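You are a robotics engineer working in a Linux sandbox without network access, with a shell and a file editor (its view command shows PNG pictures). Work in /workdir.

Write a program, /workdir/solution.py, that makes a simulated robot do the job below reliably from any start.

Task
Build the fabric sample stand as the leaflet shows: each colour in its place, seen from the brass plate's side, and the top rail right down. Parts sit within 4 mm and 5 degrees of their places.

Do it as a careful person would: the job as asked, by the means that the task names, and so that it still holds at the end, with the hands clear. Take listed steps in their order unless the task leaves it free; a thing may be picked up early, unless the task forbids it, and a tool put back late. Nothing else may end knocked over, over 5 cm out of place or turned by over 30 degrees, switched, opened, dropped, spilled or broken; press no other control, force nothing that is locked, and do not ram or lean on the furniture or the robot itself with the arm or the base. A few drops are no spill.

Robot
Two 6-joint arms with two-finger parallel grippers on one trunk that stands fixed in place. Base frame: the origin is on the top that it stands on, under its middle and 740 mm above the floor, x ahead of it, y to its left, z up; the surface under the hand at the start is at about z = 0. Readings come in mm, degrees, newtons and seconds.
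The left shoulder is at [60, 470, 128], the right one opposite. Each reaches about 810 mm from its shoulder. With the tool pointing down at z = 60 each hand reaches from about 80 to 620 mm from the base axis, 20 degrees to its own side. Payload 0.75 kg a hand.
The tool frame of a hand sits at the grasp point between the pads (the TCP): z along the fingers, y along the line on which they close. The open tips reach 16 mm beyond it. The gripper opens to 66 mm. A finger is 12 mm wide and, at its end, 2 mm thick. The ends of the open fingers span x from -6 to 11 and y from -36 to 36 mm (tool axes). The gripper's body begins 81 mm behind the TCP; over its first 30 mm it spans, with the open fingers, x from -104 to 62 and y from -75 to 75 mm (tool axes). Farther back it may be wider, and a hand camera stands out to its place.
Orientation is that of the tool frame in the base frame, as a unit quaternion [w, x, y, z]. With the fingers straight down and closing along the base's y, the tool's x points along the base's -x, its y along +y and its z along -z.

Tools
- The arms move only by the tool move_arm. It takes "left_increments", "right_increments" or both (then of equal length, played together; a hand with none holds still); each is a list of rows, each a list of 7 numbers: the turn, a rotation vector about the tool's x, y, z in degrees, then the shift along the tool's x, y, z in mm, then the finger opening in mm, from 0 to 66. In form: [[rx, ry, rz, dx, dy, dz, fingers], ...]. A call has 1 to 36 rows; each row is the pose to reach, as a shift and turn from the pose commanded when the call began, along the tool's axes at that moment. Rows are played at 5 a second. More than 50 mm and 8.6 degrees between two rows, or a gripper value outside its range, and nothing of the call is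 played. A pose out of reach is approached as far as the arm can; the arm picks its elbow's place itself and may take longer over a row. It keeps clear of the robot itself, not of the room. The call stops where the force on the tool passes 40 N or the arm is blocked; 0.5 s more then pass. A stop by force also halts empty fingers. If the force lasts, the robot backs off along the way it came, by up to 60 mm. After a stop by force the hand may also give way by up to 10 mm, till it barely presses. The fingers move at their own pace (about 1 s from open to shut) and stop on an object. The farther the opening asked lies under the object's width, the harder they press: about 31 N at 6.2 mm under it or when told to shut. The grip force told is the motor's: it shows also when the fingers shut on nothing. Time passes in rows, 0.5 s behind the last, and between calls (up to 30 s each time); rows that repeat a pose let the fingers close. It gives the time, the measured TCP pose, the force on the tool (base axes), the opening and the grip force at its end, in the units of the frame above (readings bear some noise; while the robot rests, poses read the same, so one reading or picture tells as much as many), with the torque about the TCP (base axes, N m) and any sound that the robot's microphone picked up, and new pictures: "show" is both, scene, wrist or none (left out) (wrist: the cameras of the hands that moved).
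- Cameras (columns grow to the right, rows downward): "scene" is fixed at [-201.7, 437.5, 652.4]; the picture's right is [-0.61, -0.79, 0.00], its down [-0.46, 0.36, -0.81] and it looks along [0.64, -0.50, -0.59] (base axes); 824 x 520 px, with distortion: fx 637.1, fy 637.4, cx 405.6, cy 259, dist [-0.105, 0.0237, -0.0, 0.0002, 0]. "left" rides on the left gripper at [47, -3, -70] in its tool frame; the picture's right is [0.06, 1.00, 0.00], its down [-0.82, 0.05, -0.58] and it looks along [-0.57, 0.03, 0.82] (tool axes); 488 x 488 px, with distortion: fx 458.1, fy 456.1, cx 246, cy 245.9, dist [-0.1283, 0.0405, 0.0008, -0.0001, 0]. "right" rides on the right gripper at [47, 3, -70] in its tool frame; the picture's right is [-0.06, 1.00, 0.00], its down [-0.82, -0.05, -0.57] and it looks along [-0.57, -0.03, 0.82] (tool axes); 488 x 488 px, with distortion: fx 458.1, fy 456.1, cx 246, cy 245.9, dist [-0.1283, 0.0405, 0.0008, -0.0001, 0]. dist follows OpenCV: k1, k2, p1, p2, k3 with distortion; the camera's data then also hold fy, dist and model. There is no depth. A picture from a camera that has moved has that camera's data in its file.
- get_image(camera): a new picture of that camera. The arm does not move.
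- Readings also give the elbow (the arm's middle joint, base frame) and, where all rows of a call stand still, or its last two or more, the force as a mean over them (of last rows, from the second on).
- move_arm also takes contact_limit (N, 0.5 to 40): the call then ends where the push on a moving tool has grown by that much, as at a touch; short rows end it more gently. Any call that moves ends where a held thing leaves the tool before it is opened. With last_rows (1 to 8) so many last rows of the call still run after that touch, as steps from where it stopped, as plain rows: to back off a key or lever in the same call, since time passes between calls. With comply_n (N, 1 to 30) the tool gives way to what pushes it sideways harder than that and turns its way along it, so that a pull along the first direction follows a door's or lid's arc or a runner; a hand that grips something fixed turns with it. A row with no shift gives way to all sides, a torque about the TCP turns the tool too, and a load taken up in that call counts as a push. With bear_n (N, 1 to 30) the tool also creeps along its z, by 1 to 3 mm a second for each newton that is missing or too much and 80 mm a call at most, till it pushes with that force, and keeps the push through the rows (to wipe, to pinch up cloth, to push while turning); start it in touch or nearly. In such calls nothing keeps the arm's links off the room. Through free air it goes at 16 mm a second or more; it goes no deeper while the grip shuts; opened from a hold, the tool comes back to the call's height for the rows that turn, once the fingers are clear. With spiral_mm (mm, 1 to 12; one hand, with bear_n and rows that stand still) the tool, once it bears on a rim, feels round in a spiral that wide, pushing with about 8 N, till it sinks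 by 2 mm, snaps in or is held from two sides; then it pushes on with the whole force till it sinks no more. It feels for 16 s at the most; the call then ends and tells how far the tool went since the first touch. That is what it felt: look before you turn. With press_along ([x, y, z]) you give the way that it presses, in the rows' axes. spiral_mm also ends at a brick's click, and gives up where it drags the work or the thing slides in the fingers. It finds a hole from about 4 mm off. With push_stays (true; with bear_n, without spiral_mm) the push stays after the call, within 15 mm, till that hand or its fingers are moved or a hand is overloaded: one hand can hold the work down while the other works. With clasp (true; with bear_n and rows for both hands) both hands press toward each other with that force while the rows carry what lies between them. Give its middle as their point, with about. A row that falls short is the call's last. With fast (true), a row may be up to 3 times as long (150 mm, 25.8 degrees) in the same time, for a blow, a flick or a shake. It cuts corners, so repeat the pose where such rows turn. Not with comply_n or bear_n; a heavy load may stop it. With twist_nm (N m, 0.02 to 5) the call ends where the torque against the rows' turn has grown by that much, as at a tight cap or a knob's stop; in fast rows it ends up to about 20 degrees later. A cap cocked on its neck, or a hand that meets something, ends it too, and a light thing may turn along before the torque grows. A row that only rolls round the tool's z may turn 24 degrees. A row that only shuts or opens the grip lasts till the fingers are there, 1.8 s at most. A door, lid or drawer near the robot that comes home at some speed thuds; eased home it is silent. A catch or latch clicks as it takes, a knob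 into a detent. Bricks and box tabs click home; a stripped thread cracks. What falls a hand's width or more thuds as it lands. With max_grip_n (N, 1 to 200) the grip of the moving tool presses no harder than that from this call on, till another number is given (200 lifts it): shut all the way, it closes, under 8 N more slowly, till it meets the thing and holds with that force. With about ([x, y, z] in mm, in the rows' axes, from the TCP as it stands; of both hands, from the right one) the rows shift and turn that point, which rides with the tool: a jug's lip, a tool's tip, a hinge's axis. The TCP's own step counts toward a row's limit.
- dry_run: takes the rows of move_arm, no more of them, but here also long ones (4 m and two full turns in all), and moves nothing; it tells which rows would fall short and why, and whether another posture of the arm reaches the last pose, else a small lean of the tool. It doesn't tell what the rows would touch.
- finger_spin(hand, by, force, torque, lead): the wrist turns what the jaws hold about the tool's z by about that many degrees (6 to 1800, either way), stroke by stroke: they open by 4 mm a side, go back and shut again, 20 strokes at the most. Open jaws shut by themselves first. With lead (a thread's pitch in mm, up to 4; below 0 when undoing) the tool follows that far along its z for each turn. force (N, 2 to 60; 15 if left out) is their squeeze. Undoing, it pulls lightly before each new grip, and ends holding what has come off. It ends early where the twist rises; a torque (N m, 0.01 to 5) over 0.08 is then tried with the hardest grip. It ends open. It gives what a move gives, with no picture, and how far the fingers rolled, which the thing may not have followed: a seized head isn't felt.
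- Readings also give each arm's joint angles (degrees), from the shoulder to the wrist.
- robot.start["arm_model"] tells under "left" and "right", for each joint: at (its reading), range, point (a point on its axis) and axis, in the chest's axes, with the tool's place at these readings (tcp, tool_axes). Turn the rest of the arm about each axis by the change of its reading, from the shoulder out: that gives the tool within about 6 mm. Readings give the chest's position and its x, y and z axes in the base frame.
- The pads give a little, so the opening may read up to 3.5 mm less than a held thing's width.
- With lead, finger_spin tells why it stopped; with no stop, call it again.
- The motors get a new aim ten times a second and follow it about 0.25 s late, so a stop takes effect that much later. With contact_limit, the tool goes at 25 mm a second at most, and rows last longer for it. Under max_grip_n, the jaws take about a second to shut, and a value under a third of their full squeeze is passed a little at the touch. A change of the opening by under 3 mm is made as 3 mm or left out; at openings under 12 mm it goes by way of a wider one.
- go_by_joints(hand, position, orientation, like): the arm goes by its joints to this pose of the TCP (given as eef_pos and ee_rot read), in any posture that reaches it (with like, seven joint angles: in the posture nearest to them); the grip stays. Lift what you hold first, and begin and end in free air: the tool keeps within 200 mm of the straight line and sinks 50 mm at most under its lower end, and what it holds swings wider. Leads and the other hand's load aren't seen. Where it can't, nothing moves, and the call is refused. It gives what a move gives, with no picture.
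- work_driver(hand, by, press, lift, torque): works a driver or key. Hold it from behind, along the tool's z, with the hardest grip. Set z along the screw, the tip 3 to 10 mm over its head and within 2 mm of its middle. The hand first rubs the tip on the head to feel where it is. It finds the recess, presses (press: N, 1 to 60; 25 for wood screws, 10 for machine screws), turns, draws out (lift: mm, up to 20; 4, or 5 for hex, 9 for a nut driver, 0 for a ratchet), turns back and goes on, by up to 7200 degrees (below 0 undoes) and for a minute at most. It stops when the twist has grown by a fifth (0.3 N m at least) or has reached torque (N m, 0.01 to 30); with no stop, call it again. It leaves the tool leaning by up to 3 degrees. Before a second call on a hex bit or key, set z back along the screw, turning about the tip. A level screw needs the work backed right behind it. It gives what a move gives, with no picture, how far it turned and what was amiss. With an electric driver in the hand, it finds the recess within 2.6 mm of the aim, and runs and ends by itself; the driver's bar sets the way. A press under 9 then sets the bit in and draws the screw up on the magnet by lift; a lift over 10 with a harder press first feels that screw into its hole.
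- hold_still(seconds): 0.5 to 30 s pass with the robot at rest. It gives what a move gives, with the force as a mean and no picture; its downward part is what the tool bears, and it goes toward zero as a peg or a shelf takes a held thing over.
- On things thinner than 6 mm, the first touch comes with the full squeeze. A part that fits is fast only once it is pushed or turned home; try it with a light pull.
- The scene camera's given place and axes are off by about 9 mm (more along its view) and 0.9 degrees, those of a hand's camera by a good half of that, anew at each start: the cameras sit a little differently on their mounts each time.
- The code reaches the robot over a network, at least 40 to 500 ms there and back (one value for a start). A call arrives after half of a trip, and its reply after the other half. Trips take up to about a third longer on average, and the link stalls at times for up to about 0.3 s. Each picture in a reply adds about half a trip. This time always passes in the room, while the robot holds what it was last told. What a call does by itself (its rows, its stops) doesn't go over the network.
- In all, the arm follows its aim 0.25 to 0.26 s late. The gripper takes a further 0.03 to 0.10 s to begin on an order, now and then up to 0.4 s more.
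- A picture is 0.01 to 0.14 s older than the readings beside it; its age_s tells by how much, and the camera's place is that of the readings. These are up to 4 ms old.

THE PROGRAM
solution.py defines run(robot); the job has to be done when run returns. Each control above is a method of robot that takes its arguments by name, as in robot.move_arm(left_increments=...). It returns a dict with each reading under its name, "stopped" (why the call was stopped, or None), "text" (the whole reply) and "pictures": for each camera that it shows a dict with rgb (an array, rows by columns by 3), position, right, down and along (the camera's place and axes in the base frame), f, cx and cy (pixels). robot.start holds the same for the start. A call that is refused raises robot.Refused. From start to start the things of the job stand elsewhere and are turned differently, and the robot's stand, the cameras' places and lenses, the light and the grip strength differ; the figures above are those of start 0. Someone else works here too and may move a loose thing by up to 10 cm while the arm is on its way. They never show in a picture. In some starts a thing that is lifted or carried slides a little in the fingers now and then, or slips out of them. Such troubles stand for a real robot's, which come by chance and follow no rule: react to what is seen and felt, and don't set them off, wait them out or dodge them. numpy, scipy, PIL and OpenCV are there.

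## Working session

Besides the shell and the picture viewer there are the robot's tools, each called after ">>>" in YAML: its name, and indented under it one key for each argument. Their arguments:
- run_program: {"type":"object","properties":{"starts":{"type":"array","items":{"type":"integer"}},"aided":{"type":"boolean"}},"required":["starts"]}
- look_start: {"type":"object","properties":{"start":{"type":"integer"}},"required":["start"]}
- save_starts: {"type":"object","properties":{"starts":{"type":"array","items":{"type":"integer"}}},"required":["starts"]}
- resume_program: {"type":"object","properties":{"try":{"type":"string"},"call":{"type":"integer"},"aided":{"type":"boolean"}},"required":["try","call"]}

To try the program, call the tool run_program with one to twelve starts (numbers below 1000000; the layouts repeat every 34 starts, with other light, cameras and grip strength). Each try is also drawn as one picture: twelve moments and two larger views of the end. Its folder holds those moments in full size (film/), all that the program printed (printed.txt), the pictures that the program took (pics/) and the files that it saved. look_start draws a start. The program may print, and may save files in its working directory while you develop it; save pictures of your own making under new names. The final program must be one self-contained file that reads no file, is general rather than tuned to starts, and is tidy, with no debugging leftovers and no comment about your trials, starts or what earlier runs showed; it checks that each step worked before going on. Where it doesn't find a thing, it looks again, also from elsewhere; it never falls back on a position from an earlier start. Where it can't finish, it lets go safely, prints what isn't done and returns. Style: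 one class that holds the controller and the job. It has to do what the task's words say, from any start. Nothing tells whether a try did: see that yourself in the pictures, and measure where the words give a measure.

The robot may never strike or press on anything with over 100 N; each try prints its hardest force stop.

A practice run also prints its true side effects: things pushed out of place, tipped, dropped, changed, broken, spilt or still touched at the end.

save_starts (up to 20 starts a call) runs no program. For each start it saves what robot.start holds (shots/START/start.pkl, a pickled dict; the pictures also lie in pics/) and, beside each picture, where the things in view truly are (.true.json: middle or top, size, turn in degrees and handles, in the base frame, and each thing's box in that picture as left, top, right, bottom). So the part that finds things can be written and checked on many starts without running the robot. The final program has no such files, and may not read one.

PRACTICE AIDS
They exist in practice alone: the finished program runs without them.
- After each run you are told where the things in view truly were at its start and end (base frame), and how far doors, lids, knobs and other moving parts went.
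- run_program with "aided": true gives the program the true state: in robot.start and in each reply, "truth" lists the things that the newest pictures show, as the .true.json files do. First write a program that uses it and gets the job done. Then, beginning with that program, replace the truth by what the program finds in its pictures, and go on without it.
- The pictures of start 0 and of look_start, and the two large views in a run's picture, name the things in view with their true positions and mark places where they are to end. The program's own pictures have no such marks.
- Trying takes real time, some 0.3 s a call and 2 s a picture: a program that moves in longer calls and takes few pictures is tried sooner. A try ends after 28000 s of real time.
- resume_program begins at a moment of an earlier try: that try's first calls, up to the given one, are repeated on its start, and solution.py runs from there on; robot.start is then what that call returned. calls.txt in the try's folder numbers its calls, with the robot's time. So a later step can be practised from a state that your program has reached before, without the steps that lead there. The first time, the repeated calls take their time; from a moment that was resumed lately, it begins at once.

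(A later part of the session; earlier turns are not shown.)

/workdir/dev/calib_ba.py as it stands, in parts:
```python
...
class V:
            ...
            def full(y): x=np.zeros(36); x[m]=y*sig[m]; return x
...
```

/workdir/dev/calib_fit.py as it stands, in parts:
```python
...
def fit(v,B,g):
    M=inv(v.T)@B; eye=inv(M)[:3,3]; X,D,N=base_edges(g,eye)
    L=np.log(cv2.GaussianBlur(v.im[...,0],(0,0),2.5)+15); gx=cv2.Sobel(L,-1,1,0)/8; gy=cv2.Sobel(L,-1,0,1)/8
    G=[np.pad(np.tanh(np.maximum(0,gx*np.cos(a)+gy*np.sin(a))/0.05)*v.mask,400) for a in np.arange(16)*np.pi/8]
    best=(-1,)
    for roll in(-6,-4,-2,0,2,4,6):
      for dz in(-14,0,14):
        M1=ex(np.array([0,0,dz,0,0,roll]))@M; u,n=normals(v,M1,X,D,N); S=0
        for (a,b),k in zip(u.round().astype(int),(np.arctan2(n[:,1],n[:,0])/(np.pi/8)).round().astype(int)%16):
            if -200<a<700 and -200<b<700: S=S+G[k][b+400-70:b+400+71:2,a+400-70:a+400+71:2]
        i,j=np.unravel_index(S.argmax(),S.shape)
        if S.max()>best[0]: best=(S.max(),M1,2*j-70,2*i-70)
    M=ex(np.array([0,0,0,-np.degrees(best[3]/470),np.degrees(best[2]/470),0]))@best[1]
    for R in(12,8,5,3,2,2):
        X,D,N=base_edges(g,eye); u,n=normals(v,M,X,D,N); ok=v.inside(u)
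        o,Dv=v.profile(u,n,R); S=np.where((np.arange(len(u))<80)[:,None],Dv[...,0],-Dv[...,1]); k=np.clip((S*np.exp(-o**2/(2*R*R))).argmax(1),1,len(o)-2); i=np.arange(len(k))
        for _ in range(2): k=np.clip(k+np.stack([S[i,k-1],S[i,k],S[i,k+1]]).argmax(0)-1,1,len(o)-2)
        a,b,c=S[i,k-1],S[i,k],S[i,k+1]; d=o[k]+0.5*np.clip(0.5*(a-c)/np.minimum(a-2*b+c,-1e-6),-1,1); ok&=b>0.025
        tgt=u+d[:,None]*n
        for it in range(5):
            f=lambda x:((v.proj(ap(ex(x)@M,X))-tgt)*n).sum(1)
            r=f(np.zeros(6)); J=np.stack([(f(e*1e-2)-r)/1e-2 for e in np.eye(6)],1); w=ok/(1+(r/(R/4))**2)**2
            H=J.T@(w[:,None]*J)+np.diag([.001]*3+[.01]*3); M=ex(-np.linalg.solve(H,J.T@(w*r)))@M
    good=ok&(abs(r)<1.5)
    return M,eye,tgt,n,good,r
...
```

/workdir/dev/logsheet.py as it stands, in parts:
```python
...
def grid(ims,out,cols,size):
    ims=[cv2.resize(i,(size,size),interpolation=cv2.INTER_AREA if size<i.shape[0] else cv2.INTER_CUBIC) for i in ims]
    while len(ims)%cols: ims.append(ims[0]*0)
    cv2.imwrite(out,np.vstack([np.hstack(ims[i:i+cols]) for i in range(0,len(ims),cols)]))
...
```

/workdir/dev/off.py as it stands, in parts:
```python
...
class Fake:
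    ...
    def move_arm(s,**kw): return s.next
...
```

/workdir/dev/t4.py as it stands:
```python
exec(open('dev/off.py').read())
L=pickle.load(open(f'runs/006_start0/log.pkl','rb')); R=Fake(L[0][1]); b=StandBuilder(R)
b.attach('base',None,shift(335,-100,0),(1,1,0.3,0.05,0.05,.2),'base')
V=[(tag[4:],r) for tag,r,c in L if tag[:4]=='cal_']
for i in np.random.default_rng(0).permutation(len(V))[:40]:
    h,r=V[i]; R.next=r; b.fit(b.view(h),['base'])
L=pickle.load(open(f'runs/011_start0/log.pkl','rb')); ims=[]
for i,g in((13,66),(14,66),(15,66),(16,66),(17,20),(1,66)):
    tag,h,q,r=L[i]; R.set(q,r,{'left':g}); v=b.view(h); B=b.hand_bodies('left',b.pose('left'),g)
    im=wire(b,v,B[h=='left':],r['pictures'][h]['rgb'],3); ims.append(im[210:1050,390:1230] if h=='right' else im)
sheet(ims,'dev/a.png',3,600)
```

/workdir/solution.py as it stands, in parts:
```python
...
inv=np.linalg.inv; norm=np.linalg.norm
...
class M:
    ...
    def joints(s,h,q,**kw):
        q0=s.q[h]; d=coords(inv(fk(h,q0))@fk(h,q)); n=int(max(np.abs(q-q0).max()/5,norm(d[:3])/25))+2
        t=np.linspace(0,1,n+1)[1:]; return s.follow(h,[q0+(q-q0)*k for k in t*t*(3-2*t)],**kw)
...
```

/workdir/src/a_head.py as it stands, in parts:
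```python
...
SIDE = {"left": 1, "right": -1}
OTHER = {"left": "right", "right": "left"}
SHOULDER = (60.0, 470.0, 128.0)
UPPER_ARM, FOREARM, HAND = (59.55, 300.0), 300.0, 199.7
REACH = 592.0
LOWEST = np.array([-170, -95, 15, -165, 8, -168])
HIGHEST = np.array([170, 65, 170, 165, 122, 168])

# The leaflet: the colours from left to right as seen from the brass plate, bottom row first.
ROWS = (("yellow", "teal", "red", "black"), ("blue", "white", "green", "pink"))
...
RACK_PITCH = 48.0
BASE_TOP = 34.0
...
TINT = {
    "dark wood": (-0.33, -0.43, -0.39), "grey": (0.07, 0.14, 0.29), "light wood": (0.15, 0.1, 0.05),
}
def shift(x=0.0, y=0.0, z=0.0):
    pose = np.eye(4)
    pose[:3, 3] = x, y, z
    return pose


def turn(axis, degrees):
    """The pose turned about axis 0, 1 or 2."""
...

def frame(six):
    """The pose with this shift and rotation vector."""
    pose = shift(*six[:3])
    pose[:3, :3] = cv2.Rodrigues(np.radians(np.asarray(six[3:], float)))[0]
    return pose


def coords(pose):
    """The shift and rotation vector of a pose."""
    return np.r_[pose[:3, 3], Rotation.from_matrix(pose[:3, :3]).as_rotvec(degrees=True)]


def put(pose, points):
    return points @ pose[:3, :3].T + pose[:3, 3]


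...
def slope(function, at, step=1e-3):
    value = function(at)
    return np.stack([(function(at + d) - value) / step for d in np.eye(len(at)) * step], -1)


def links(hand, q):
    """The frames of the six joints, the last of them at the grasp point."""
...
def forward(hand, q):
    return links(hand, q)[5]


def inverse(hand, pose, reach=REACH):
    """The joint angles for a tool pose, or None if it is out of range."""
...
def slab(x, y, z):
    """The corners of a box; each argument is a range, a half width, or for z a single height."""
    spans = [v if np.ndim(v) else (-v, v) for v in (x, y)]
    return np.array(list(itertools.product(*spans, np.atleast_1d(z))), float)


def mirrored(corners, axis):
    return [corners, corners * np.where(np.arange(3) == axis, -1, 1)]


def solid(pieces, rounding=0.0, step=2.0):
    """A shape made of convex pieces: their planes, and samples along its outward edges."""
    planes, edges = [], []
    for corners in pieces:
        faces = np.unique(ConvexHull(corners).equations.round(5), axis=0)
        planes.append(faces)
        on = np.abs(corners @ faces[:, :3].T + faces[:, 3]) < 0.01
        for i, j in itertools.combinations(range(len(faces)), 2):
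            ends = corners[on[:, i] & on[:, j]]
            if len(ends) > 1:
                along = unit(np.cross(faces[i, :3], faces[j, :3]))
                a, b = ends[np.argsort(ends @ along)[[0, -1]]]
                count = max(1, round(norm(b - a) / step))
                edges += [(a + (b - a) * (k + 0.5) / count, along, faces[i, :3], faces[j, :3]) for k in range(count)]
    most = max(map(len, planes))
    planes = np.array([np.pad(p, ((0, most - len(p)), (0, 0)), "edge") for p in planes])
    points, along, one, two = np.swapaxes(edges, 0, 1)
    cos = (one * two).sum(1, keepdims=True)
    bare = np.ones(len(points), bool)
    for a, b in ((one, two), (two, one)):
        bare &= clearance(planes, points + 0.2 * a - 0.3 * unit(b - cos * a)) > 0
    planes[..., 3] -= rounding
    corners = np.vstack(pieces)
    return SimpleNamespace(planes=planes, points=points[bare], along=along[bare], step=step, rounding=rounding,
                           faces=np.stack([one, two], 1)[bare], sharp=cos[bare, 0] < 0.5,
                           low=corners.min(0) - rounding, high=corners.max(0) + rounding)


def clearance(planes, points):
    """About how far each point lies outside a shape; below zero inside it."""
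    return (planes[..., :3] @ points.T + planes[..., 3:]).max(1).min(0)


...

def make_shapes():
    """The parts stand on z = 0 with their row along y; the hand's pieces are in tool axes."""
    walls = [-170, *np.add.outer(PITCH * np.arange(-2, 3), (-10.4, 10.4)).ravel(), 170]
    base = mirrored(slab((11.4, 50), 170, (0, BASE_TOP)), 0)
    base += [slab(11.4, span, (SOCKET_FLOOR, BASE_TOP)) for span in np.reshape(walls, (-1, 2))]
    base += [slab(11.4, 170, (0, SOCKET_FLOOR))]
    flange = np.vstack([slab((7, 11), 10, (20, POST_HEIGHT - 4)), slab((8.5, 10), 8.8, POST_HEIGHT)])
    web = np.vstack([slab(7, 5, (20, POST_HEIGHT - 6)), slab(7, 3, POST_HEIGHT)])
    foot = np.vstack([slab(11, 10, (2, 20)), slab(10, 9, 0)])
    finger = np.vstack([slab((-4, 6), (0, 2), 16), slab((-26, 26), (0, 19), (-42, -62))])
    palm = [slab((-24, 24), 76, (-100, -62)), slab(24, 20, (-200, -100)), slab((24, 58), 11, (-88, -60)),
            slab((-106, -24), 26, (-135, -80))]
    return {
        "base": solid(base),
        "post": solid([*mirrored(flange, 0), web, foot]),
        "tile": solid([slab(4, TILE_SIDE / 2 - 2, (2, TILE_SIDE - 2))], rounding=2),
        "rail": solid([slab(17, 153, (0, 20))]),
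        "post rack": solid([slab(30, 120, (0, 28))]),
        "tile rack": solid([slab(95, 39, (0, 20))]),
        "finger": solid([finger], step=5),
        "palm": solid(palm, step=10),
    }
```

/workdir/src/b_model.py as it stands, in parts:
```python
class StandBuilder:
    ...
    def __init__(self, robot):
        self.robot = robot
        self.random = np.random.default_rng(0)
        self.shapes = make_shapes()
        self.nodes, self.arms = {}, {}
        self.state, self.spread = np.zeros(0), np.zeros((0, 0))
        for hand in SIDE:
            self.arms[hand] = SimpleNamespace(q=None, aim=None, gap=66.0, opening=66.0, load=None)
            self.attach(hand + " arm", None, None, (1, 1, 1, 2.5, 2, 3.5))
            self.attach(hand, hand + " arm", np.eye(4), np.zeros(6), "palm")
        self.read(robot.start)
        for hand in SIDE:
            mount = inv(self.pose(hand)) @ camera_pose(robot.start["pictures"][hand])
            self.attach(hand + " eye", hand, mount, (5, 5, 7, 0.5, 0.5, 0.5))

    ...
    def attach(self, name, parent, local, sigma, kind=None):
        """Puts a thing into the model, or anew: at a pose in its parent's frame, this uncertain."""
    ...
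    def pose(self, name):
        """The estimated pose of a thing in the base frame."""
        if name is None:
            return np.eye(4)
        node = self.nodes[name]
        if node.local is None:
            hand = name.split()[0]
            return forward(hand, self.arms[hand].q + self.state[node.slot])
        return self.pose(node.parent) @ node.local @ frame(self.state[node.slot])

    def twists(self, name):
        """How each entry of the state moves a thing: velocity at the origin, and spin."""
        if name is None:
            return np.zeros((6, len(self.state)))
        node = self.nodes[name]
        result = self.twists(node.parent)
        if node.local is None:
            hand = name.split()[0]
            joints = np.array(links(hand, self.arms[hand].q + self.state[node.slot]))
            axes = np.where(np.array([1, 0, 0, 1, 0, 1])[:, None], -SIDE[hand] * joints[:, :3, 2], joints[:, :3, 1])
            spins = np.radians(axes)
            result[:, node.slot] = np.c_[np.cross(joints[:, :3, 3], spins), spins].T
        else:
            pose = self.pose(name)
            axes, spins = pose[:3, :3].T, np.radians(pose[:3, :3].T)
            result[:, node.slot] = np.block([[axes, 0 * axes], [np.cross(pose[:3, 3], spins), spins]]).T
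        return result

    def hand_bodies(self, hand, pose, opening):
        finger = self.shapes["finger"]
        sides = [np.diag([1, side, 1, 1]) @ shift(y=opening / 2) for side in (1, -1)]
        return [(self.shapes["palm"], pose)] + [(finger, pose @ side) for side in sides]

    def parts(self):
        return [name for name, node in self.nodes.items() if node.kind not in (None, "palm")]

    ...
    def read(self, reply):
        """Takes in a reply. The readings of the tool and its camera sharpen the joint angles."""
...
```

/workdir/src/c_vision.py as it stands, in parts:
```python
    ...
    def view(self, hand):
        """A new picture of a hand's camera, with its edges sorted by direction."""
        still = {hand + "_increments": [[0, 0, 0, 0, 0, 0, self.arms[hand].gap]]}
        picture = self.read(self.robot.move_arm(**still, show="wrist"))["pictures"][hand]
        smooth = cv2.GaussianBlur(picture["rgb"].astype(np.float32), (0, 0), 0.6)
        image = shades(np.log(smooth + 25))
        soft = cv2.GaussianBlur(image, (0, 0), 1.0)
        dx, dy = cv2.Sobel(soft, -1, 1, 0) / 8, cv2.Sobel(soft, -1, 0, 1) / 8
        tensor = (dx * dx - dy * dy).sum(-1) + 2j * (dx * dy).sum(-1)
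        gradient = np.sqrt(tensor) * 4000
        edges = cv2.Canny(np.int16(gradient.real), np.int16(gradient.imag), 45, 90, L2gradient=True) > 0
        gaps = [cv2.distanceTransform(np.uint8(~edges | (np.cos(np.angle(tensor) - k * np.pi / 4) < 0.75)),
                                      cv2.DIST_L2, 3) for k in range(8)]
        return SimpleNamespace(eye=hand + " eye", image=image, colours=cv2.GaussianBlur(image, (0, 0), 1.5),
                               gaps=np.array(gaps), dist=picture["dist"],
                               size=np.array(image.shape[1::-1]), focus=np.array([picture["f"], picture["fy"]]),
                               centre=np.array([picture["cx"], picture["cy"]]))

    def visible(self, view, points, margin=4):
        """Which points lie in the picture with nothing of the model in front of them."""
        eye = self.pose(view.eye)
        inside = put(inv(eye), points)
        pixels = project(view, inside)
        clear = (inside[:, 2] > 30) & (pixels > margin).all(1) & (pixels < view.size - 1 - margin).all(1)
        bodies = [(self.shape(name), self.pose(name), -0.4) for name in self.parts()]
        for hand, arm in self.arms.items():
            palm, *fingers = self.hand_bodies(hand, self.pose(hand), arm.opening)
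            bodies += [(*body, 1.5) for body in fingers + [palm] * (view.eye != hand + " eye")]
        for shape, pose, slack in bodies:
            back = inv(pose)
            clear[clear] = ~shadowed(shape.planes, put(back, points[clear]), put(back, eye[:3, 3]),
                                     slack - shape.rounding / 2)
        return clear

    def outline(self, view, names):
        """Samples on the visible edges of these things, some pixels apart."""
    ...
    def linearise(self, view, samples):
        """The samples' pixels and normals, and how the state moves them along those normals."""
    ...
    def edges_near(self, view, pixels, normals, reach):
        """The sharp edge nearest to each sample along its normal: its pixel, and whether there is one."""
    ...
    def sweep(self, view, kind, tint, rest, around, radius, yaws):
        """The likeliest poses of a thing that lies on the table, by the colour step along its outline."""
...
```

View /workdir/dev/a.png

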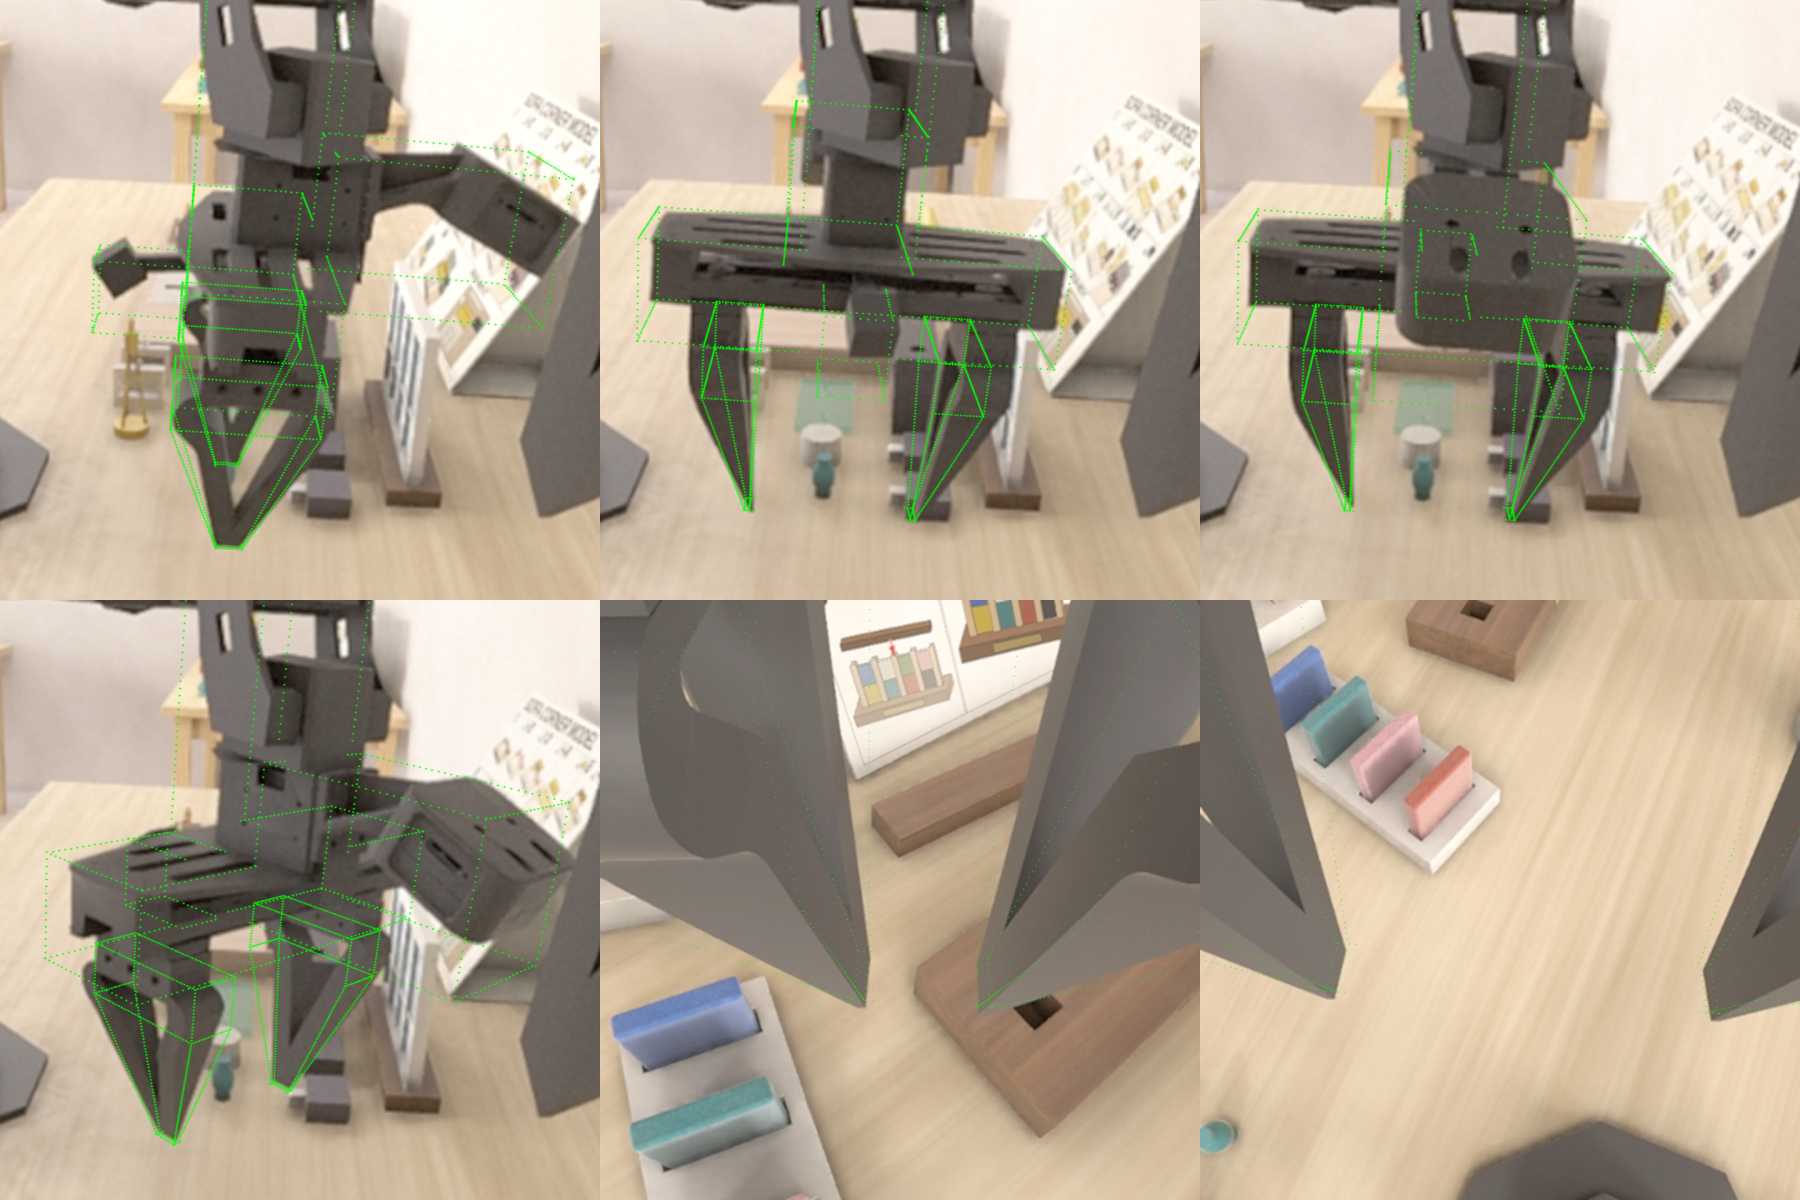

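```bash
cd /workdir; python3 - <<'E'
s=open('src/a_head.py').read()
i=s.index('    finger = np.vstack'); j=s.index('    return {\n        "base"')
s=s[:i]+'''    finger = np.vstack([slab((-4, 6), (0, 2), 16), slab((-26, 26), (4, 25), -44), slab(21, (7, 27), -81)])
    palm = [slab((-27, 23), 75, (-102, -81)), slab((-38, 30), 32, (-230, -102)), slab((23, 60), 13, (-88, -64)),
            slab((-110, -27), 25, (-140, -90))]
'''+s[j:]
s=s.replace('''        "finger": solid([finger], step=5),
        "palm": solid(palm, step=10),
''','''        "finger": solid([finger], step=5),
        "palm": solid(palm, step=10),
        "link": solid([slab(42, 42, (-30, FOREARM + 30))], step=25),
        "robot": solid([slab(55, 55, (0, 900)), *mirrored(slab((-40, 160), (370, 570), (0, 60)), 1)], step=40),
        "backdrop": solid([leaflet, slab((375, 400), 900, (0, 900))], step=20),
''')
s=s.replace('''    return {
        "base"''','''    leaflet = np.vstack([slab((190, 390), (-300, 135), 0), slab((320, 390), (-300, 135), 270)])
    return {
        "base"''')
s=s.replace('''# The leaflet: the colours''','''# How far each joint's command must lie from where the joint is to stop, coming from above or from below.
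LEADS = ((-0.12, -1.6, -0.8, -0.15, -0.3, -0.15), (0.12, -0.2, 0.15, 0.15, 0.05, 0.15))
OPEN = 66.0

# The leaflet: the colours''')
s=s.replace('''def frame(six):''','''def down(heading=0.0, lean=0.0):
    """The tool pointing down and leaning toward this heading, with its camera on the low side."""
    return turn(2, heading) @ turn(1, 180 - lean)


def frame(six):''')
s=s.replace('''def make_shapes():''','''def separation(movers, poses, fixed, far=40.0):
    """For each pose of some moving shapes, their least distance from fixed shapes and the table."""
    least = np.full(len(poses), far)
    for shape, local in movers:
        places = poses @ local
        least = np.minimum(least, (shape.skin @ places[:, 2, :3].T + places[:, 2, 3]).min(0))
        for other, pose in fixed:
            into = inv(pose) @ places
            centres = into[:, :3, :3] @ (shape.low + shape.high) / 2 + into[:, :3, 3]
            apart = norm(np.maximum(other.low - centres, centres - other.high).clip(0), axis=1)
            near = np.flatnonzero(apart < norm(shape.high - shape.low) / 2 + far)
            for probe, body, moves in ((shape, other, into[near]), (other, shape, inv(into[near]))):
                points = probe.skin @ moves[:, :3, :3].transpose(0, 2, 1) + moves[:, None, :3, 3]
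                index = np.nonzero(((points > body.low - far) & (points < body.high + far)).all(-1))
                np.minimum.at(least, near[index[0]], clearance(body.planes, points[index]))
    return least


def make_shapes():''')
s=s.replace('''    corners = np.vstack(pieces)
    return SimpleNamespace(planes=planes, points=points[bare], along=along[bare], step=step, rounding=rounding,
''','''    corners = np.vstack(pieces)
    skin = np.vstack([corners, (points + rounding * (one + two))[bare][::math.ceil(8 / step)]])
    return SimpleNamespace(planes=planes, points=points[bare], along=along[bare], step=step, rounding=rounding, skin=skin,
''')
open('src/a_head.py','w').write(s)

s=open('src/b_model.py').read()
s=s.replace('''            self.arms[hand] = SimpleNamespace(q=None, aim=None, gap=66.0, opening=66.0, load=None)
''','''            picture = robot.start["pictures"][hand]
            lens = SimpleNamespace(eye=hand + " eye", dist=picture["dist"], size=np.array(picture["rgb"].shape[1::-1]),
                                   focus=np.array([picture["f"], picture["fy"]]),
                                   centre=np.array([picture["cx"], picture["cy"]]))
            self.arms[hand] = SimpleNamespace(q=None, aim=None, gap=OPEN, opening=OPEN, lens=lens, synced=False,
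                                              leads=np.array(LEADS), way=np.ones(6, int))
''').replace('np.zeros(6), "palm")','np.zeros(6))').replace('if node.kind not in (None, "palm")]','if node.kind]')
s=s.replace('''    def hand_bodies(self, hand, pose, opening):
        finger''','''    def joints(self, hand):
        """The estimated true joint angles."""
        return self.arms[hand].q + self.state[self.nodes[hand + " arm"].slot]

    def hand_bodies(self, pose, opening):
        finger''')
s=s.replace('''            hand = name.split()[0]
            return forward(hand, self.arms[hand].q + self.state[node.slot])''','''            hand = name.split()[0]
            return forward(hand, self.joints(hand))''').replace("links(hand, self.arms[hand].q + self.state[node.slot])","links(hand, self.joints(hand))")
open('src/b_model.py','w').write(s)
s=open('src/c_vision.py').read()
s=s.replace("self.hand_bodies(hand, self.pose(hand)","self.hand_bodies(self.pose(hand)")
i=s.index('        return SimpleNamespace(eye=hand'); j=s.index('    def visible')
s=s[:i]+'''        return SimpleNamespace(**vars(self.arms[hand].lens), image=image, gaps=np.array(gaps),
                               colours=cv2.GaussianBlur(image, (0, 0), 1.5))

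'''+s[j:]
open('src/c_vision.py','w').write(s)
E
cat > src/d_motion.py <<'E'

    # ------------------------------------------------------------------ moving

    def load(self, hand):
        """The name of the part in this hand, or None."""
        return next((name for name in self.parts() if self.nodes[name].parent == hand), None)

    def obstacles(self, hand, skip=()):
        """The shapes that this hand must keep clear of, the other arm included."""
        other = OTHER[hand]
        fixed = [(self.shape(name), self.pose(name)) for name in self.parts()
                 if name not in skip and name != self.load(hand)]
        fixed += [(self.shapes["robot"], np.eye(4)), (self.shapes["link"], links(other, self.joints(other))[2])]
        if "base" in self.nodes:
            fixed.append((self.shapes["backdrop"], self.pose("base")))
        return fixed + self.hand_bodies(self.pose(other), self.arms[other].opening)

    def room(self, hand, path, fixed):
        """The free space around the hand, its load and its forearm along a path of joint angles."""
        movers = self.hand_bodies(np.eye(4), max(self.arms[hand].gap, self.arms[hand].opening))
        load = self.load(hand)
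        if load:
            movers.append((self.shape(load), inv(self.pose(hand)) @ self.pose(load)))
        frames = np.array([links(hand, q) for q in path])
        return np.minimum(separation(movers, frames[:, 5], fixed),
                          separation([(self.shapes["link"], np.eye(4))], frames[:, 2], fixed))

    def sync(self, hand):
        """Ties the command to a known pose; rows are only ever relative to the last command."""
        arm = self.arms[hand]
        aim = forward(hand, arm.q + arm.leads.mean(0))
        self.read(self.robot.go_by_joints(
            hand=hand, position=aim[:3, 3].tolist(), like=np.insert(arm.q, 2, 0).tolist(),
            orientation=np.roll(Rotation.from_matrix(aim[:3, :3]).as_quat(), 1).tolist()))
        arm.aim, arm.synced = aim, True

    def follow(self, hand, path, learn=True, **options):
        """Runs through these true joint angles, leading each joint by its friction. False if stopped."""
        arm, each = self.arms[hand], np.arange(6)
        offsets, before = self.joints(hand) - arm.q, arm.q
        turned, aims = before.copy(), [arm.aim]
        for q in [*path, path[-1]] - offsets:
            moved = np.abs(q - turned) > 0.04
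            arm.way[moved], turned[moved] = (q > turned)[moved], q[moved]
            command = q + arm.leads[arm.way, each]
            start, step = aims[-1], coords(inv(aims[-1]) @ forward(hand, command))
            count = int(max(norm(step[:3]) / 48, norm(step[3:]) / 8.3)) + 1
            aims += [start @ frame(step * (k + 1) / count) for k in range(count)]
        for first in range(1, len(aims), 36):
            batch = aims[first:first + 36]
            rows = [[*np.roll(coords(inv(arm.aim) @ aim), 3).tolist(), arm.gap] for aim in batch]
            reply = self.read(self.robot.move_arm(**{hand + "_increments": rows}, **options))
            arm.aim = batch[-1]
            if reply["stopped"] or "reach" in reply["text"]:
                arm.aim, arm.synced = forward(hand, arm.q + arm.leads[arm.way, each]), False
                return False
        if learn:
            miss = (q - arm.q).clip(-1, 1)
            miss *= (np.abs(arm.q - before) > 0.1) | (miss * (2 * arm.way - 1) > 0)
            arm.leads[arm.way, each] += miss * (0.4, 0.7, 0.6, 0.4, 0.4, 0.4)
            arm.leads[1 - arm.way, each] += miss * (0.3, 0.0, 0.2, 0.35, 0.3, 0.3)
        return True

    def straight(self, hand, start, goal, step=8.0):
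        """The joint angles along a straight line that slows toward its end, or None if out of range."""
        move = coords(inv(start) @ goal)
        count = int(max(norm(move[:3]) / step, norm(move[3:]) / 4)) + 1
        shares = 1 - np.linspace(1, 0, count + 1)[1:] ** 1.4
        path = [inverse(hand, start @ frame(move * share), REACH + 8) for share in shares]
        return None if any(q is None for q in path) else path

    def slide(self, hand, goal, step=8.0, **options):
        path = self.straight(hand, self.pose(hand), goal, step)
        return path is not None and self.follow(hand, path, **options)

    def trim(self, hand, goal, tip, within, tries=6):
        """Corrects the pose, mainly with the light joints, till a point of the tool is over its goal."""
        def misfit(q):
            pose = forward(hand, q)
            return np.r_[(put(pose, tip) - put(goal, tip)) / (within, within, 2.5), coords(pose @ inv(goal))[3:] / 0.8]

        for _ in range(tries):
            q = self.joints(hand)
            if np.abs(misfit(q)).max() < 1:
                return
            rates = slope(misfit, q)
            costs = np.diag(1 / np.square([1, 0.4, 0.3, 1, 1, 1]))
            self.follow(hand, [q - np.linalg.solve(rates.T @ rates + costs, rates.T @ misfit(q))])

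    def route(self, hand, goal):
        """A free path of joint angles to the goal, if need be by way of raised postures, or None."""
        start, fixed = self.joints(hand), self.obstacles(hand)
        ends = self.room(hand, [start, goal], fixed)
        for attempt in range(120):
            vias = []
            if attempt:
                lift = np.array([0, -1, -0.3, 0, 0.6, 0]) * self.random.uniform(4, 12 + attempt / 2, (2, 1))
                shares = np.sort(self.random.uniform(-0.3, 1.3, (2, 1)).clip(0, 1), 0)
                vias = start + (goal - start) * shares + lift + self.random.normal(0, attempt / 8, (2, 6))
                vias = vias.clip(LOWEST + 2, HIGHEST - 2)
            path = [start]
            for a, b in itertools.pairwise([start, *vias, goal]):
                count = int(norm((b - a) * (2, 2, 1.5, 1, 1, 1)) / 6) + 1
                path += list(np.linspace(a, b, count + 1)[1:])
            path = np.array(path)
            run = np.r_[0, np.cumsum(norm(np.diff(path, axis=0) * (2, 2, 1.5, 1, 1, 1), axis=1))]
            needed = np.minimum(ends[0] - 2 + 0.5 * run, ends[1] - 2 + 0.5 * (run[-1] - run)).clip(None, 25)
            if (self.room(hand, path, fixed) >= needed).all():
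                shares = np.linspace(0, 1, int(run[-1] / 6) + 3)[1:]
                eased = run[-1] * (0.3 * shares + 0.7 * shares ** 2 * (3 - 2 * shares))
                return np.stack([np.interp(eased, run, column) for column in path.T], 1)
        return None

    def travel(self, hand, goal):
        """Goes to these joint angles through free air."""
        if not self.arms[hand].synced:
            self.sync(hand)
        path = self.route(hand, goal)
        return path is not None and self.follow(hand, path)

    def fingers(self, hand, gap):
        self.arms[hand].gap = float(gap)
        self.read(self.robot.move_arm(**{hand + "_increments": [[0, 0, 0, 0, 0, 0, float(gap)]] * 2}))

    def vantage(self, hand, points, distance, heading, dip, roll=0.0, floor=0.0):
        """Joint angles from which the hand's camera sees these points, about this far and this way."""
        arm, fixed = self.arms[hand], self.obstacles(hand)
        mount = inv(self.pose(hand)) @ self.pose(hand + " eye")
        now, offsets = arm.q, self.joints(hand) - arm.q
        changes = self.random.normal(0, 1, (400, 6)) * np.linspace(0, 2.5, 400)[:, None]
        best, least, judged = None, np.inf, 0
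        for change in changes[np.argsort(norm(changes, axis=1))]:
            far, yaw, pitch, spin, *aside = (distance, heading, dip, roll, 0, 8) + change * (30, 15, 7, 25, 4, 4)
            eye = (shift(*np.mean(points, 0)) @ turn(2, yaw) @ turn(1, 90 + pitch) @ shift(z=-far)
                   @ turn(2, 90 + spin) @ turn(1, aside[0]) @ turn(0, -aside[1]))
            tool = eye @ inv(mount)
            q = inverse(hand, tool, REACH - 10)
            if q is None or tool[2, 3] < floor or self.room(hand, [q], fixed)[0] < 30:
                continue
            arm.q = q - offsets
            cost = 1 - self.visible(arm.lens, points, 15).mean() + 0.03 * norm(change)
            arm.q, judged = now, judged + 1
            if cost < least:
                best, least = q, cost
            if least <= 0.03 * norm(change) + 1e-6 or judged > 40:
                break
        return best

    def look(self, hand, points, distance, heading, dip, roll=0.0, floor=0.0):
        """Takes the hand to a vantage on these points and returns its view, or None."""
        q = self.vantage(hand, points, distance, heading, dip, roll, floor)
        return self.view(hand) if q is not None and self.travel(hand, q) else None
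E
cat > src/e_survey.py <<'E'

    # ------------------------------------------------------------------ finding things

    def heading(self, hand, point):
        """The direction from the hand's shoulder to a point."""
        return math.degrees(math.atan2(point[1] - SIDE[hand] * SHOULDER[1], point[0] - SHOULDER[0]))

    def corners(self, name, grow=0.0):
        shape = self.shape(name)
        return put(self.pose(name), slab(*np.c_[shape.low - grow, shape.high + grow][:2], shape.high[2]))

    def family(self, name):
        """A thing and the parts that stand in it."""
        return [name] + [part for part in self.parts() if self.nodes[part].parent == name]

    def park(self, hand):
        return self.travel(hand, inverse(hand, shift(250, 380 * SIDE[hand], 290) @ down(-20 * SIDE[hand], 10)))

    def spot(self, view, name, tint, around, radius, yaws, rests=(np.eye(4),), doubt=5.0):
        """Seeks a thing on the table in one picture and moves it to its best match; tells how good that is."""
        node, names = self.nodes[name], self.family(name)
        kept = node.parent, node.local, self.state.copy(), self.spread.copy()
        self.attach(name, None, shift(z=-999), np.zeros(6))
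        found = [entry for rest in rests for entry in self.sweep(view, node.kind, tint, rest, around, radius, yaws)]
        best, outcome = 0.0, kept
        for score, pose in sorted(found, key=lambda entry: -entry[0])[:4]:
            self.state, self.spread = kept[2].copy(), kept[3].copy()
            level = np.abs(pose[2, :3]) > 0.7
            self.attach(name, None, pose, np.r_[np.where(level, 0.4, doubt), np.where(level, 4, 0.08)])
            merit = score * self.fit(view, names)[name] ** 2
            if merit > best:
                best, outcome = merit, (None, pose, self.state, self.spread)
        node.parent, node.local, self.state, self.spread = outcome
        return best

    def find(self, hand, name, tint, spots, yaws, doubt=5.0):
        """Looks over these spots in turn till the thing is seen whole. False if it is not found."""
        for place in spots:
            points = np.array([[*place[:2], 0.0]])
            for _ in range(3):
                view = self.look(hand, points, 430, self.heading(hand, points.mean(0)), 62, floor=215)
                if view is None:
                    break
                merit = self.spot(view, name, tint, points.mean(0), 200, yaws, doubt=doubt)
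                if merit < 0.15:
                    break
                points = self.corners(name, 8)
                if merit > 0.3 and self.visible(view, points + (0, 0, 1)).sum() >= 3:
                    return True
        return False

    def calibrate(self, hand):
        """Views the base with the wrist in very different postures, which shows the joints' offsets."""
        for along, distance, swing, dip, roll in ((0, 400, 0, 58, 0), (30, 300, 40, 50, 45), (60, 290, -35, 68, -55),
                                                  (0, 300, 0, 32, 0), (40, 280, 45, 60, -60), (40, 330, 0, 75, 120)):
            points = put(self.pose("base"), np.array([[0, SIDE[hand] * along + y, BASE_TOP + 1] for y in (-60, 0, 60)]))
            view = self.look(hand, points, distance, self.heading(hand, points[1]) + SIDE[hand] * swing, dip,
                             SIDE[hand] * roll, floor=190)
            if view:
                self.fit(view, ["base"], 0.6)

    def survey(self):
        """Finds the base, calibrates both arms on it, and finds the racks and the rail."""
        away, still = shift(z=-999), np.zeros(6)
        for hand in sorted(SIDE, key=lambda hand: SIDE[hand] * self.pose(hand)[1, 3]):
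            self.park(hand)
        self.attach("base", None, away, still, "base")
        if not self.find("right", "base", "dark wood", [(320, -50), (300, -200), (300, 50)], range(-30, 31, 3), 25):
            return False
        for hand in ("right", "left"):
            self.calibrate(hand)
            rack = hand + " rack"
            self.attach(rack, None, away, still, "tile rack")
            for k in range(4):
                self.attach(f"{hand} tile {k}", rack, shift(RACK_PITCH * (k - 1.5), 0, 6), (0.7, 1, 0.3, 0.3, 1, 1.5), "tile")
            spots = [(x, y * SIDE[hand]) for x, y in ((270, 270), (160, 270), (360, 320), (270, 150))]
            if not self.find(hand, rack, "grey", spots, range(-90, 90, 4)):
                return False
            if hand == "right":
                self.attach("rail", None, away, still, "rail")
                if not self.find(hand, "rail", "dark wood", [(440, -200), (440, -350), (420, -50)], range(-45, 46, 3)):
                    return False
            else:
                self.attach("post rack", None, away, still, "post rack")
                for k in range(5):
                    self.attach(f"post {k}", "post rack", shift(0, RACK_PITCH * (k - 2), 8), (0.6, 0.6, 0.3, 0.4, 0.4, 1.5), "post")
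                if not self.find(hand, "post rack", "grey", [(490, 240), (480, 350), (480, 130)], range(-60, 61, 3)):
                    return False
            self.park(hand)
        return True
E
cat > dev/harness.py <<'E'

import pickle, time, os, copy, traceback
np.set_printoptions(suppress=True,linewidth=200,precision=2)
class Tap:
    def __init__(s,robot): s.r=robot; s.start=robot.start; s.Refused=robot.Refused; s.n=CALL0; s.last=robot.start; s.truth={}
    def __getattr__(s,k):
        f=getattr(s.r,k)
        def g(**kw):
            r=f(**kw); s.n+=1; s.last=r; return r
        return g
class Dev(StandBuilder):
    def __init__(s,robot):
        s.out=open('out.txt','w',buffering=1); s.nv=0; s.t0=time.process_time(); os.makedirs('v',exist_ok=True); s.moves=[]
        super().__init__(Tap(robot))
    def log(s,*a): print(f"[{s.robot.n} t{s.robot.last.get('t',0):.0f} c{time.process_time()-s.t0:.0f}]",*a,file=s.out)
    def dump(s): return {k:copy.deepcopy(v) for k,v in vars(s).items() if k not in('robot','shapes','out','t0','moves','rgb','nv')}
    def mark(s,tag):
        pickle.dump(s.dump(),open(f'state_{s.robot.n}.pkl','wb')); s.log('MARK',tag)
    def view(s,hand):
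        v=super().view(hand); s.nv+=1; v.n=s.nv; v.rgb=s.robot.last['pictures'][hand]['rgb']; v.k=0
        pickle.dump((hand,s.robot.last,s.dump()),open(f'v/{s.nv:03d}.pkl','wb')); return v
    def draw(b,view,names,text):
        im=np.ascontiguousarray(view.rgb[:,:,::-1]); s=b.outline(view,names)
        if len(s.owner):
            _,px,n,_=b.linearise(view,s); t,f=b.edges_near(view,px,n,2); g=f&(norm(t-px,axis=1)<1)
            for p,k,r in zip(px,g,s.rim): cv2.circle(im,tuple(int(v) for v in p*16),18,((0,255,0) if r else (255,255,0)) if k else ((0,0,255) if r else (255,0,255)),-1,cv2.LINE_AA,4)
        im=im[::-1,::-1].copy(); cv2.putText(im,f'{view.n} {text}',(5,22),0,0.7,(0,0,255),2); cv2.imwrite(f'v/{view.n:03d}.jpg',im)
    def fit(s,view,names,*a,**k):
        m0=inv(s.pose(view.eye))@s.pose(names[0]); r=super().fit(view,names,*a,**k)
        if not getattr(s,'quiet',0):
            s.log('fit',view.n,view.eye[0],{k:round(float(v),2) for k,v in r.items()},coords(inv(m0)@inv(s.pose(view.eye))@s.pose(names[0])).round(1)); s.draw(view,names,f'{view.eye[0]} {names[0]} {r[names[0]]:.2f}')
        return r
    def spot(s,view,name,*a,**k):
        s.quiet=1; r=super().spot(view,name,*a,**k); s.quiet=0; s.log('spot',view.n,name,round(r,2),coords(s.pose(name)).round(1)); s.draw(view,s.family(name),f'{name} {r:.2f}'); return r
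    def follow(s,hand,path,**k):
        q0=s.joints(hand); r=super().follow(hand,path,**k); a=s.arms[hand]; s.moves.append((hand,q0,path[-1],s.joints(hand),a.leads.copy(),a.way.copy(),len(path)))
        if not r: s.log('STOPPED',hand,s.robot.last['stopped'],[l for l in s.robot.last['text'].split('\n') if 'reach' in l],s.robot.last[hand+'_ft_force'])
        return r
    def route(s,hand,goal):
        r=super().route(hand,goal)
        if r is None: s.log('NO ROUTE',hand,s.joints(hand),goal)
        return r
    def vantage(s,hand,*a,**k):
        r=super().vantage(hand,*a,**k)
        if r is None: s.log('NO VANTAGE',hand,a)
        return r
    def true(s,word,near):
        T=[t for t in s.robot.last.get('truth',[]) if word in t['name']]
        if not T: return None
        t=min(T,key=lambda t:norm(np.array(t['centre'])-near)); return t['centre'],t['yaw'],t['tilt']
def run(robot):
    b=Dev(robot)
    if RESUME:
        vars(b).update(pickle.load(open(RESUME,'rb'))); b.read(robot.start)
    try: script(b)
    except Exception: b.log(traceback.format_exc()); raise
    finally: pickle.dump(b.moves,open('moves.pkl','wb'))
E
cat > dev/mk.sh <<'E'
#!/bin/bash
# usage: mk.sh script.py [run call]
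cd /workdir; cat src/[a-z]_*.py > solution.py
if [ -n "$2" ]; then echo "RESUME='/workdir/runs/$2/state_$3.pkl'; CALL0=$3" >> solution.py; else echo "RESUME=None; CALL0=0" >> solution.py; fi
cat dev/harness.py $1 >> solution.py; python3 -m py_compile solution.py
E
chmod +x dev/mk.sh
cat > dev/s1.py <<'E'
def script(b):
    b.log(b.survey()); b.mark('survey')
    for n in b.nodes:
        if 'arm' in n or 'eye' in n: b.log(n,b.state[b.nodes[n].slot],np.sqrt(np.diag(b.spread))[b.nodes[n].slot])
E
dev/mk.sh dev/s1.py; sed -i 's/b.hand_bodies(.left.,/b.hand_bodies(/' dev/t4.py; python3 dev/t4.py
```

```text
(no output)
```

>>> run_program:
  starts: [0,3]
  aided: true

```text
start 0: the program ran to its end; ended at 139 s after 44 calls; force stops 0; side effects: none; picture: runs/012_start0/film.png
truly, at the start (base frame, mm): grooved post middle [587.0, 253.0, 81.0], turned -115.0 degrees; grooved post middle [567.0, 210.0, 81.0], turned -115.0 degrees; grooved post middle [547.0, 166.0, 81.0], turned -115.0 degrees; grooved post middle [527.0, 123.0, 81.0], turned -115.0 degrees; grooved post middle [507.0, 79.0, 81.0], turned -115.0 degrees; fabric tile middle [305.0, -394.0, 34.0], turned -111.0 degrees; fabric tile middle [375.0, 188.0, 34.0], turned -105.0 degrees; fabric tile middle [283.0, 213.0, 34.0], turned -105.0 degrees; fabric tile middle [394.0, -428.0, 34.0], turned -111.0 degrees; fabric tile middle [422.0, 176.0, 34.0], turned -105.0 degrees; fabric tile middle [350.0, -411.0, 34.0], turned -111.0 degrees; fabric tile middle [260.0, -378.0, 34.0], turned -111.0 degrees; fabric tile middle [329.0, 201.0, 34.0], turned -105.0 degrees; top rail middle [468.0, -137.0, 10.0], turned 85.0 degrees; sample stand base middle [335.0, -100.0,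 17.0], turned -90.0 degrees; tile holder middle [352.0, 195.0, 10.0], turned -105.0 degrees
truly, at the end (base frame, mm): grooved post middle [587.0, 253.0, 81.0], turned -115.0 degrees; grooved post middle [567.0, 210.0, 81.0], turned -115.0 degrees; grooved post middle [547.0, 166.0, 81.0], turned -115.0 degrees; grooved post middle [527.0, 123.0, 81.0], turned -115.0 degrees; grooved post middle [507.0, 79.0, 81.0], turned -115.0 degrees; fabric tile middle [305.0, -394.0, 34.0], turned -111.0 degrees; fabric tile middle [375.0, 188.0, 34.0], turned -105.0 degrees; fabric tile middle [283.0, 213.0, 34.0], turned -105.0 degrees; fabric tile middle [394.0, -428.0, 34.0], turned -111.0 degrees; fabric tile middle [422.0, 176.0, 34.0], turned -105.0 degrees; fabric tile middle [350.0, -411.0, 34.0], turned -111.0 degrees; fabric tile middle [260.0, -378.0, 34.0], turned -111.0 degrees; fabric tile middle [329.0, 201.0, 34.0], turned -105.0 degrees; top rail middle [468.0, -137.0, 10.0], turned 85.0 degrees; tile holder middle [327.0, -403.0, 10.0], turned -111.0 degrees; model vase middle [313.0, 472.0, 19.0], turned -90.0 degrees

start 3: the program ran to its end; ended at 148 s after 48 calls; force stops 0; side effects: none; picture: runs/012_start3/film.png
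truly, at the start (base frame, mm): grooved post middle [477.0, 391.0, 81.0], turned -96.0 degrees; grooved post middle [472.0, 344.0, 81.0], turned -96.0 degrees; grooved post middle [468.0, 296.0, 81.0], turned -96.0 degrees; grooved post middle [463.0, 248.0, 81.0], turned -96.0 degrees; grooved post middle [458.0, 200.0, 81.0], turned -96.0 degrees; fabric tile middle [259.0, -265.0, 34.0], turned -123.0 degrees; fabric tile middle [284.0, 239.0, 34.0], turned -95.0 degrees; fabric tile middle [188.0, 248.0, 34.0], turned -95.0 degrees; fabric tile middle [340.0, -317.0, 34.0], turned -123.0 degrees; fabric tile middle [332.0, 235.0, 34.0], turned -95.0 degrees; fabric tile middle [299.0, -291.0, 34.0], turned -123.0 degrees; fabric tile middle [219.0, -239.0, 34.0], turned -123.0 degrees; fabric tile middle [236.0, 243.0, 34.0], turned -95.0 degrees; top rail middle [424.0, -185.0, 10.0], turned -93.0 degrees; tile holder middle [279.0, -278.0, 10.0], turned -123.0 degrees; post holder middle [468.0, 296.0, 14.0], turned -96.0 degrees
truly, at the end (base frame, mm): grooved post middle [477.0, 391.0, 81.0], turned -96.0 degrees; grooved post middle [472.0, 344.0, 81.0], turned -96.0 degrees; grooved post middle [468.0, 296.0, 81.0], turned -96.0 degrees; grooved post middle [463.0, 248.0, 81.0], turned -96.0 degrees; grooved post middle [458.0, 200.0, 81.0], turned -96.0 degrees; fabric tile middle [259.0, -265.0, 34.0], turned -123.0 degrees; fabric tile middle [284.0, 239.0, 34.0], turned -95.0 degrees; fabric tile middle [188.0, 248.0, 34.0], turned -95.0 degrees; fabric tile middle [340.0, -317.0, 34.0], turned -123.0 degrees; fabric tile middle [332.0, 235.0, 34.0], turned -95.0 degrees; fabric tile middle [299.0, -291.0, 34.0], turned -123.0 degrees; fabric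 tile middle [219.0, -239.0, 34.0], turned -123.0 degrees; fabric tile middle [236.0, 243.0, 34.0], turned -95.0 degrees; top rail middle [424.0, -185.0, 10.0], turned -93.0 degrees; tile holder middle [279.0, -278.0, 10.0], turned -123.0 degrees; tile holder middle [260.0, 241.0, 10.0], turned -95.0 degrees
```

```bash
cd /workdir; cat runs/012_start0/out.txt; grep -v fit runs/012_start3/out.txt; cat > dev/vs.py <<'E'
import sys,glob,cv2; sys.path.insert(0,'dev'); from logsheet import grid
run,cols,size=sys.argv[1],int(sys.argv[2]),int(sys.argv[3]); F=sorted(glob.glob(f'runs/{run}/v/*.jpg'))
if len(sys.argv)>4:
    N=[]
    for a in sys.argv[4:]: N+=list(range(int(a.split('-')[0]),int(a.split('-')[-1])+1))
    F=[f for f in F if int(f.split('/')[-1][:3]) in N]
grid([cv2.imread(f) for f in F],'dev/a.png',cols,size)
E
python3 dev/vs.py 012_start0 6 280; head -5 runs/012_start0/calls.txt | cut -c1-200
```

```text
[6 t18 c1] spot 1 base 0.53 [ 343.  -106.2   -0.     0.     0.    -1.7]
[8 t22 c1] fit 2 r {'base': 0.99} [ 0.3  0.3 -0.1  0.1  0.1  0.1]
[10 t27 c2] fit 3 r {'base': 0.78} [ 3.9  0.6  5.2  0.2  0.2 -0.2]
[12 t33 c2] fit 4 r {'base': 0.98} [ 0.8  1.6  1.  -0.3  0.3  0.2]
[14 t39 c2] fit 5 r {'base': 0.94} [-0.1  0.6  0.7  0.1 -0.  -0.1]
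[16 t45 c2] fit 6 r {'base': 0.96} [ 6.2 -4.7  0.7 -0.4 -0.  -0.1]
[19 t56 c2] fit 7 r {'base': 0.92} [ 0.5 -0.   0.1 -0.  -0.1  0.1]
[21 t62 c4] spot 8 right rack 0.53 [ 331.4 -406.9    0.1    0.     0.   -21.1]
[23 t68 c6] spot 9 right rack 0.68 [ 331.  -407.2    0.     0.     0.   -21. ]
[25 t75 c7] spot 10 rail 0.74 [ 474.7 -140.5   -0.2   -0.    -0.    -5.2]
[28 t87 c7] fit 11 l {'base': 0.99} [-2.1  4.1 -8.3  1.7 -2.  -2.6]
[30 t91 c8] fit 12 l {'base': 0.76} [ 0.8 -0.6  0.5  0.1 -0.1  0.2]
[32 t96 c8] fit 13 l {'base': 0.97} [-0.1 -0.3 -0.5 -0.3 -0.2 -0. ]
[34 t102 c8] fit 14 l {'base': 0.98} [ 0.3  0.2 -0.5 -0.1 -0.   0.1]
[36 t108 c8] fit 15 l {'base': 0.81} [ 1.3 -0.7  0.7 -0.2 -0.   0. ]
[39 t118 c8] fit 16 l {'base': 0.88} [ 0.1 -0.2 -0.  -0.1 -0.  -0.1]
[41 t126 c10] spot 17 left rack 0.61 [354.8 193.    0.    0.    0.  -15.1]
[43 t133 c12] spot 18 post rack 0.71 [549.8 165.3   0.4   0.    0.  -24.8]
[44 t138 c12] True
[44 t138 c12] MARK survey
[44 t138 c12] left arm [-1.04 -0.32  0.14  2.5  -0.24  2.7 ] [0.07 0.1  0.13 0.06 0.1  0.52]
[44 t138 c12] right arm [ 0.71  0.59 -0.68 -2.18  0.03 -2.7 ] [0.1  0.15 0.16 0.06 0.12 0.51]
[44 t138 c12] left eye [ 5.12  2.15 -3.5  -0.12 -0.06 -0.16] [0.56 0.48 0.58 0.09 0.29 0.4 ]
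[44 t138 c12] right eye [  1.54   0.85 -12.16   0.23  -0.42  -0.47] [0.63 0.6  0.55 0.11 0.29 0.4 ]
[6 t15 c1] spot 1 base 0.62 [281.4  -3.3  -0.   -0.    0.    2. ]
[8 t20 c3] spot 2 base 0.59 [281.5  -2.7  -0.1  -0.   -0.    2.4]
[23 t65 c6] spot 9 right rack 0.58 [ 283.7 -279.3    0.2    0.    -0.   -32.8]
[25 t72 c7] spot 10 rail 0.76 [ 428.7 -186.6    0.1    0.    -0.    -2.7]
[41 t125 c10] spot 17 left rack 0.67 [267.3 240.7   0.1  -0.   -0.   -5.3]
[43 t132 c12] spot 18 post rack 0.64 [475.2 294.4   0.4   0.    0.   -6. ]
[45 t137 c14] spot 19 post rack 0.68 [475.3 294.3   0.1   0.    0.   -6.1]
[47 t142 c17] spot 20 post rack 0.68 [475.3 294.3   0.2   0.    0.   -6. ]
[48 t148 c17] True
[48 t148 c17] MARK survey
[48 t148 c17] left arm [ 0.2   0.21 -0.34  0.52 -1.88 -5.22] [0.1  0.12 0.13 0.07 0.11 0.51]
[48 t148 c17] right arm [-0.23 -0.09 -0.02 -0.03 -1.2   1.42] [0.1  0.13 0.15 0.07 0.11 0.51]
[48 t148 c17] left eye [-0.53 -0.52 -8.48  0.27 -0.18 -0.07] [0.61 0.49 0.55 0.1  0.29 0.4 ]
[48 t148 c17] right eye [ 2.17  3.62 -2.57  0.36  0.17  0.12] [0.56 0.47 0.6  0.09 0.29 0.4 ]
1 0.8 s go_by_joints
2 8.0 s move_arm
3 8.8 s go_by_joints
4 12.8 s move_arm
5 17.4 s move_arm
```

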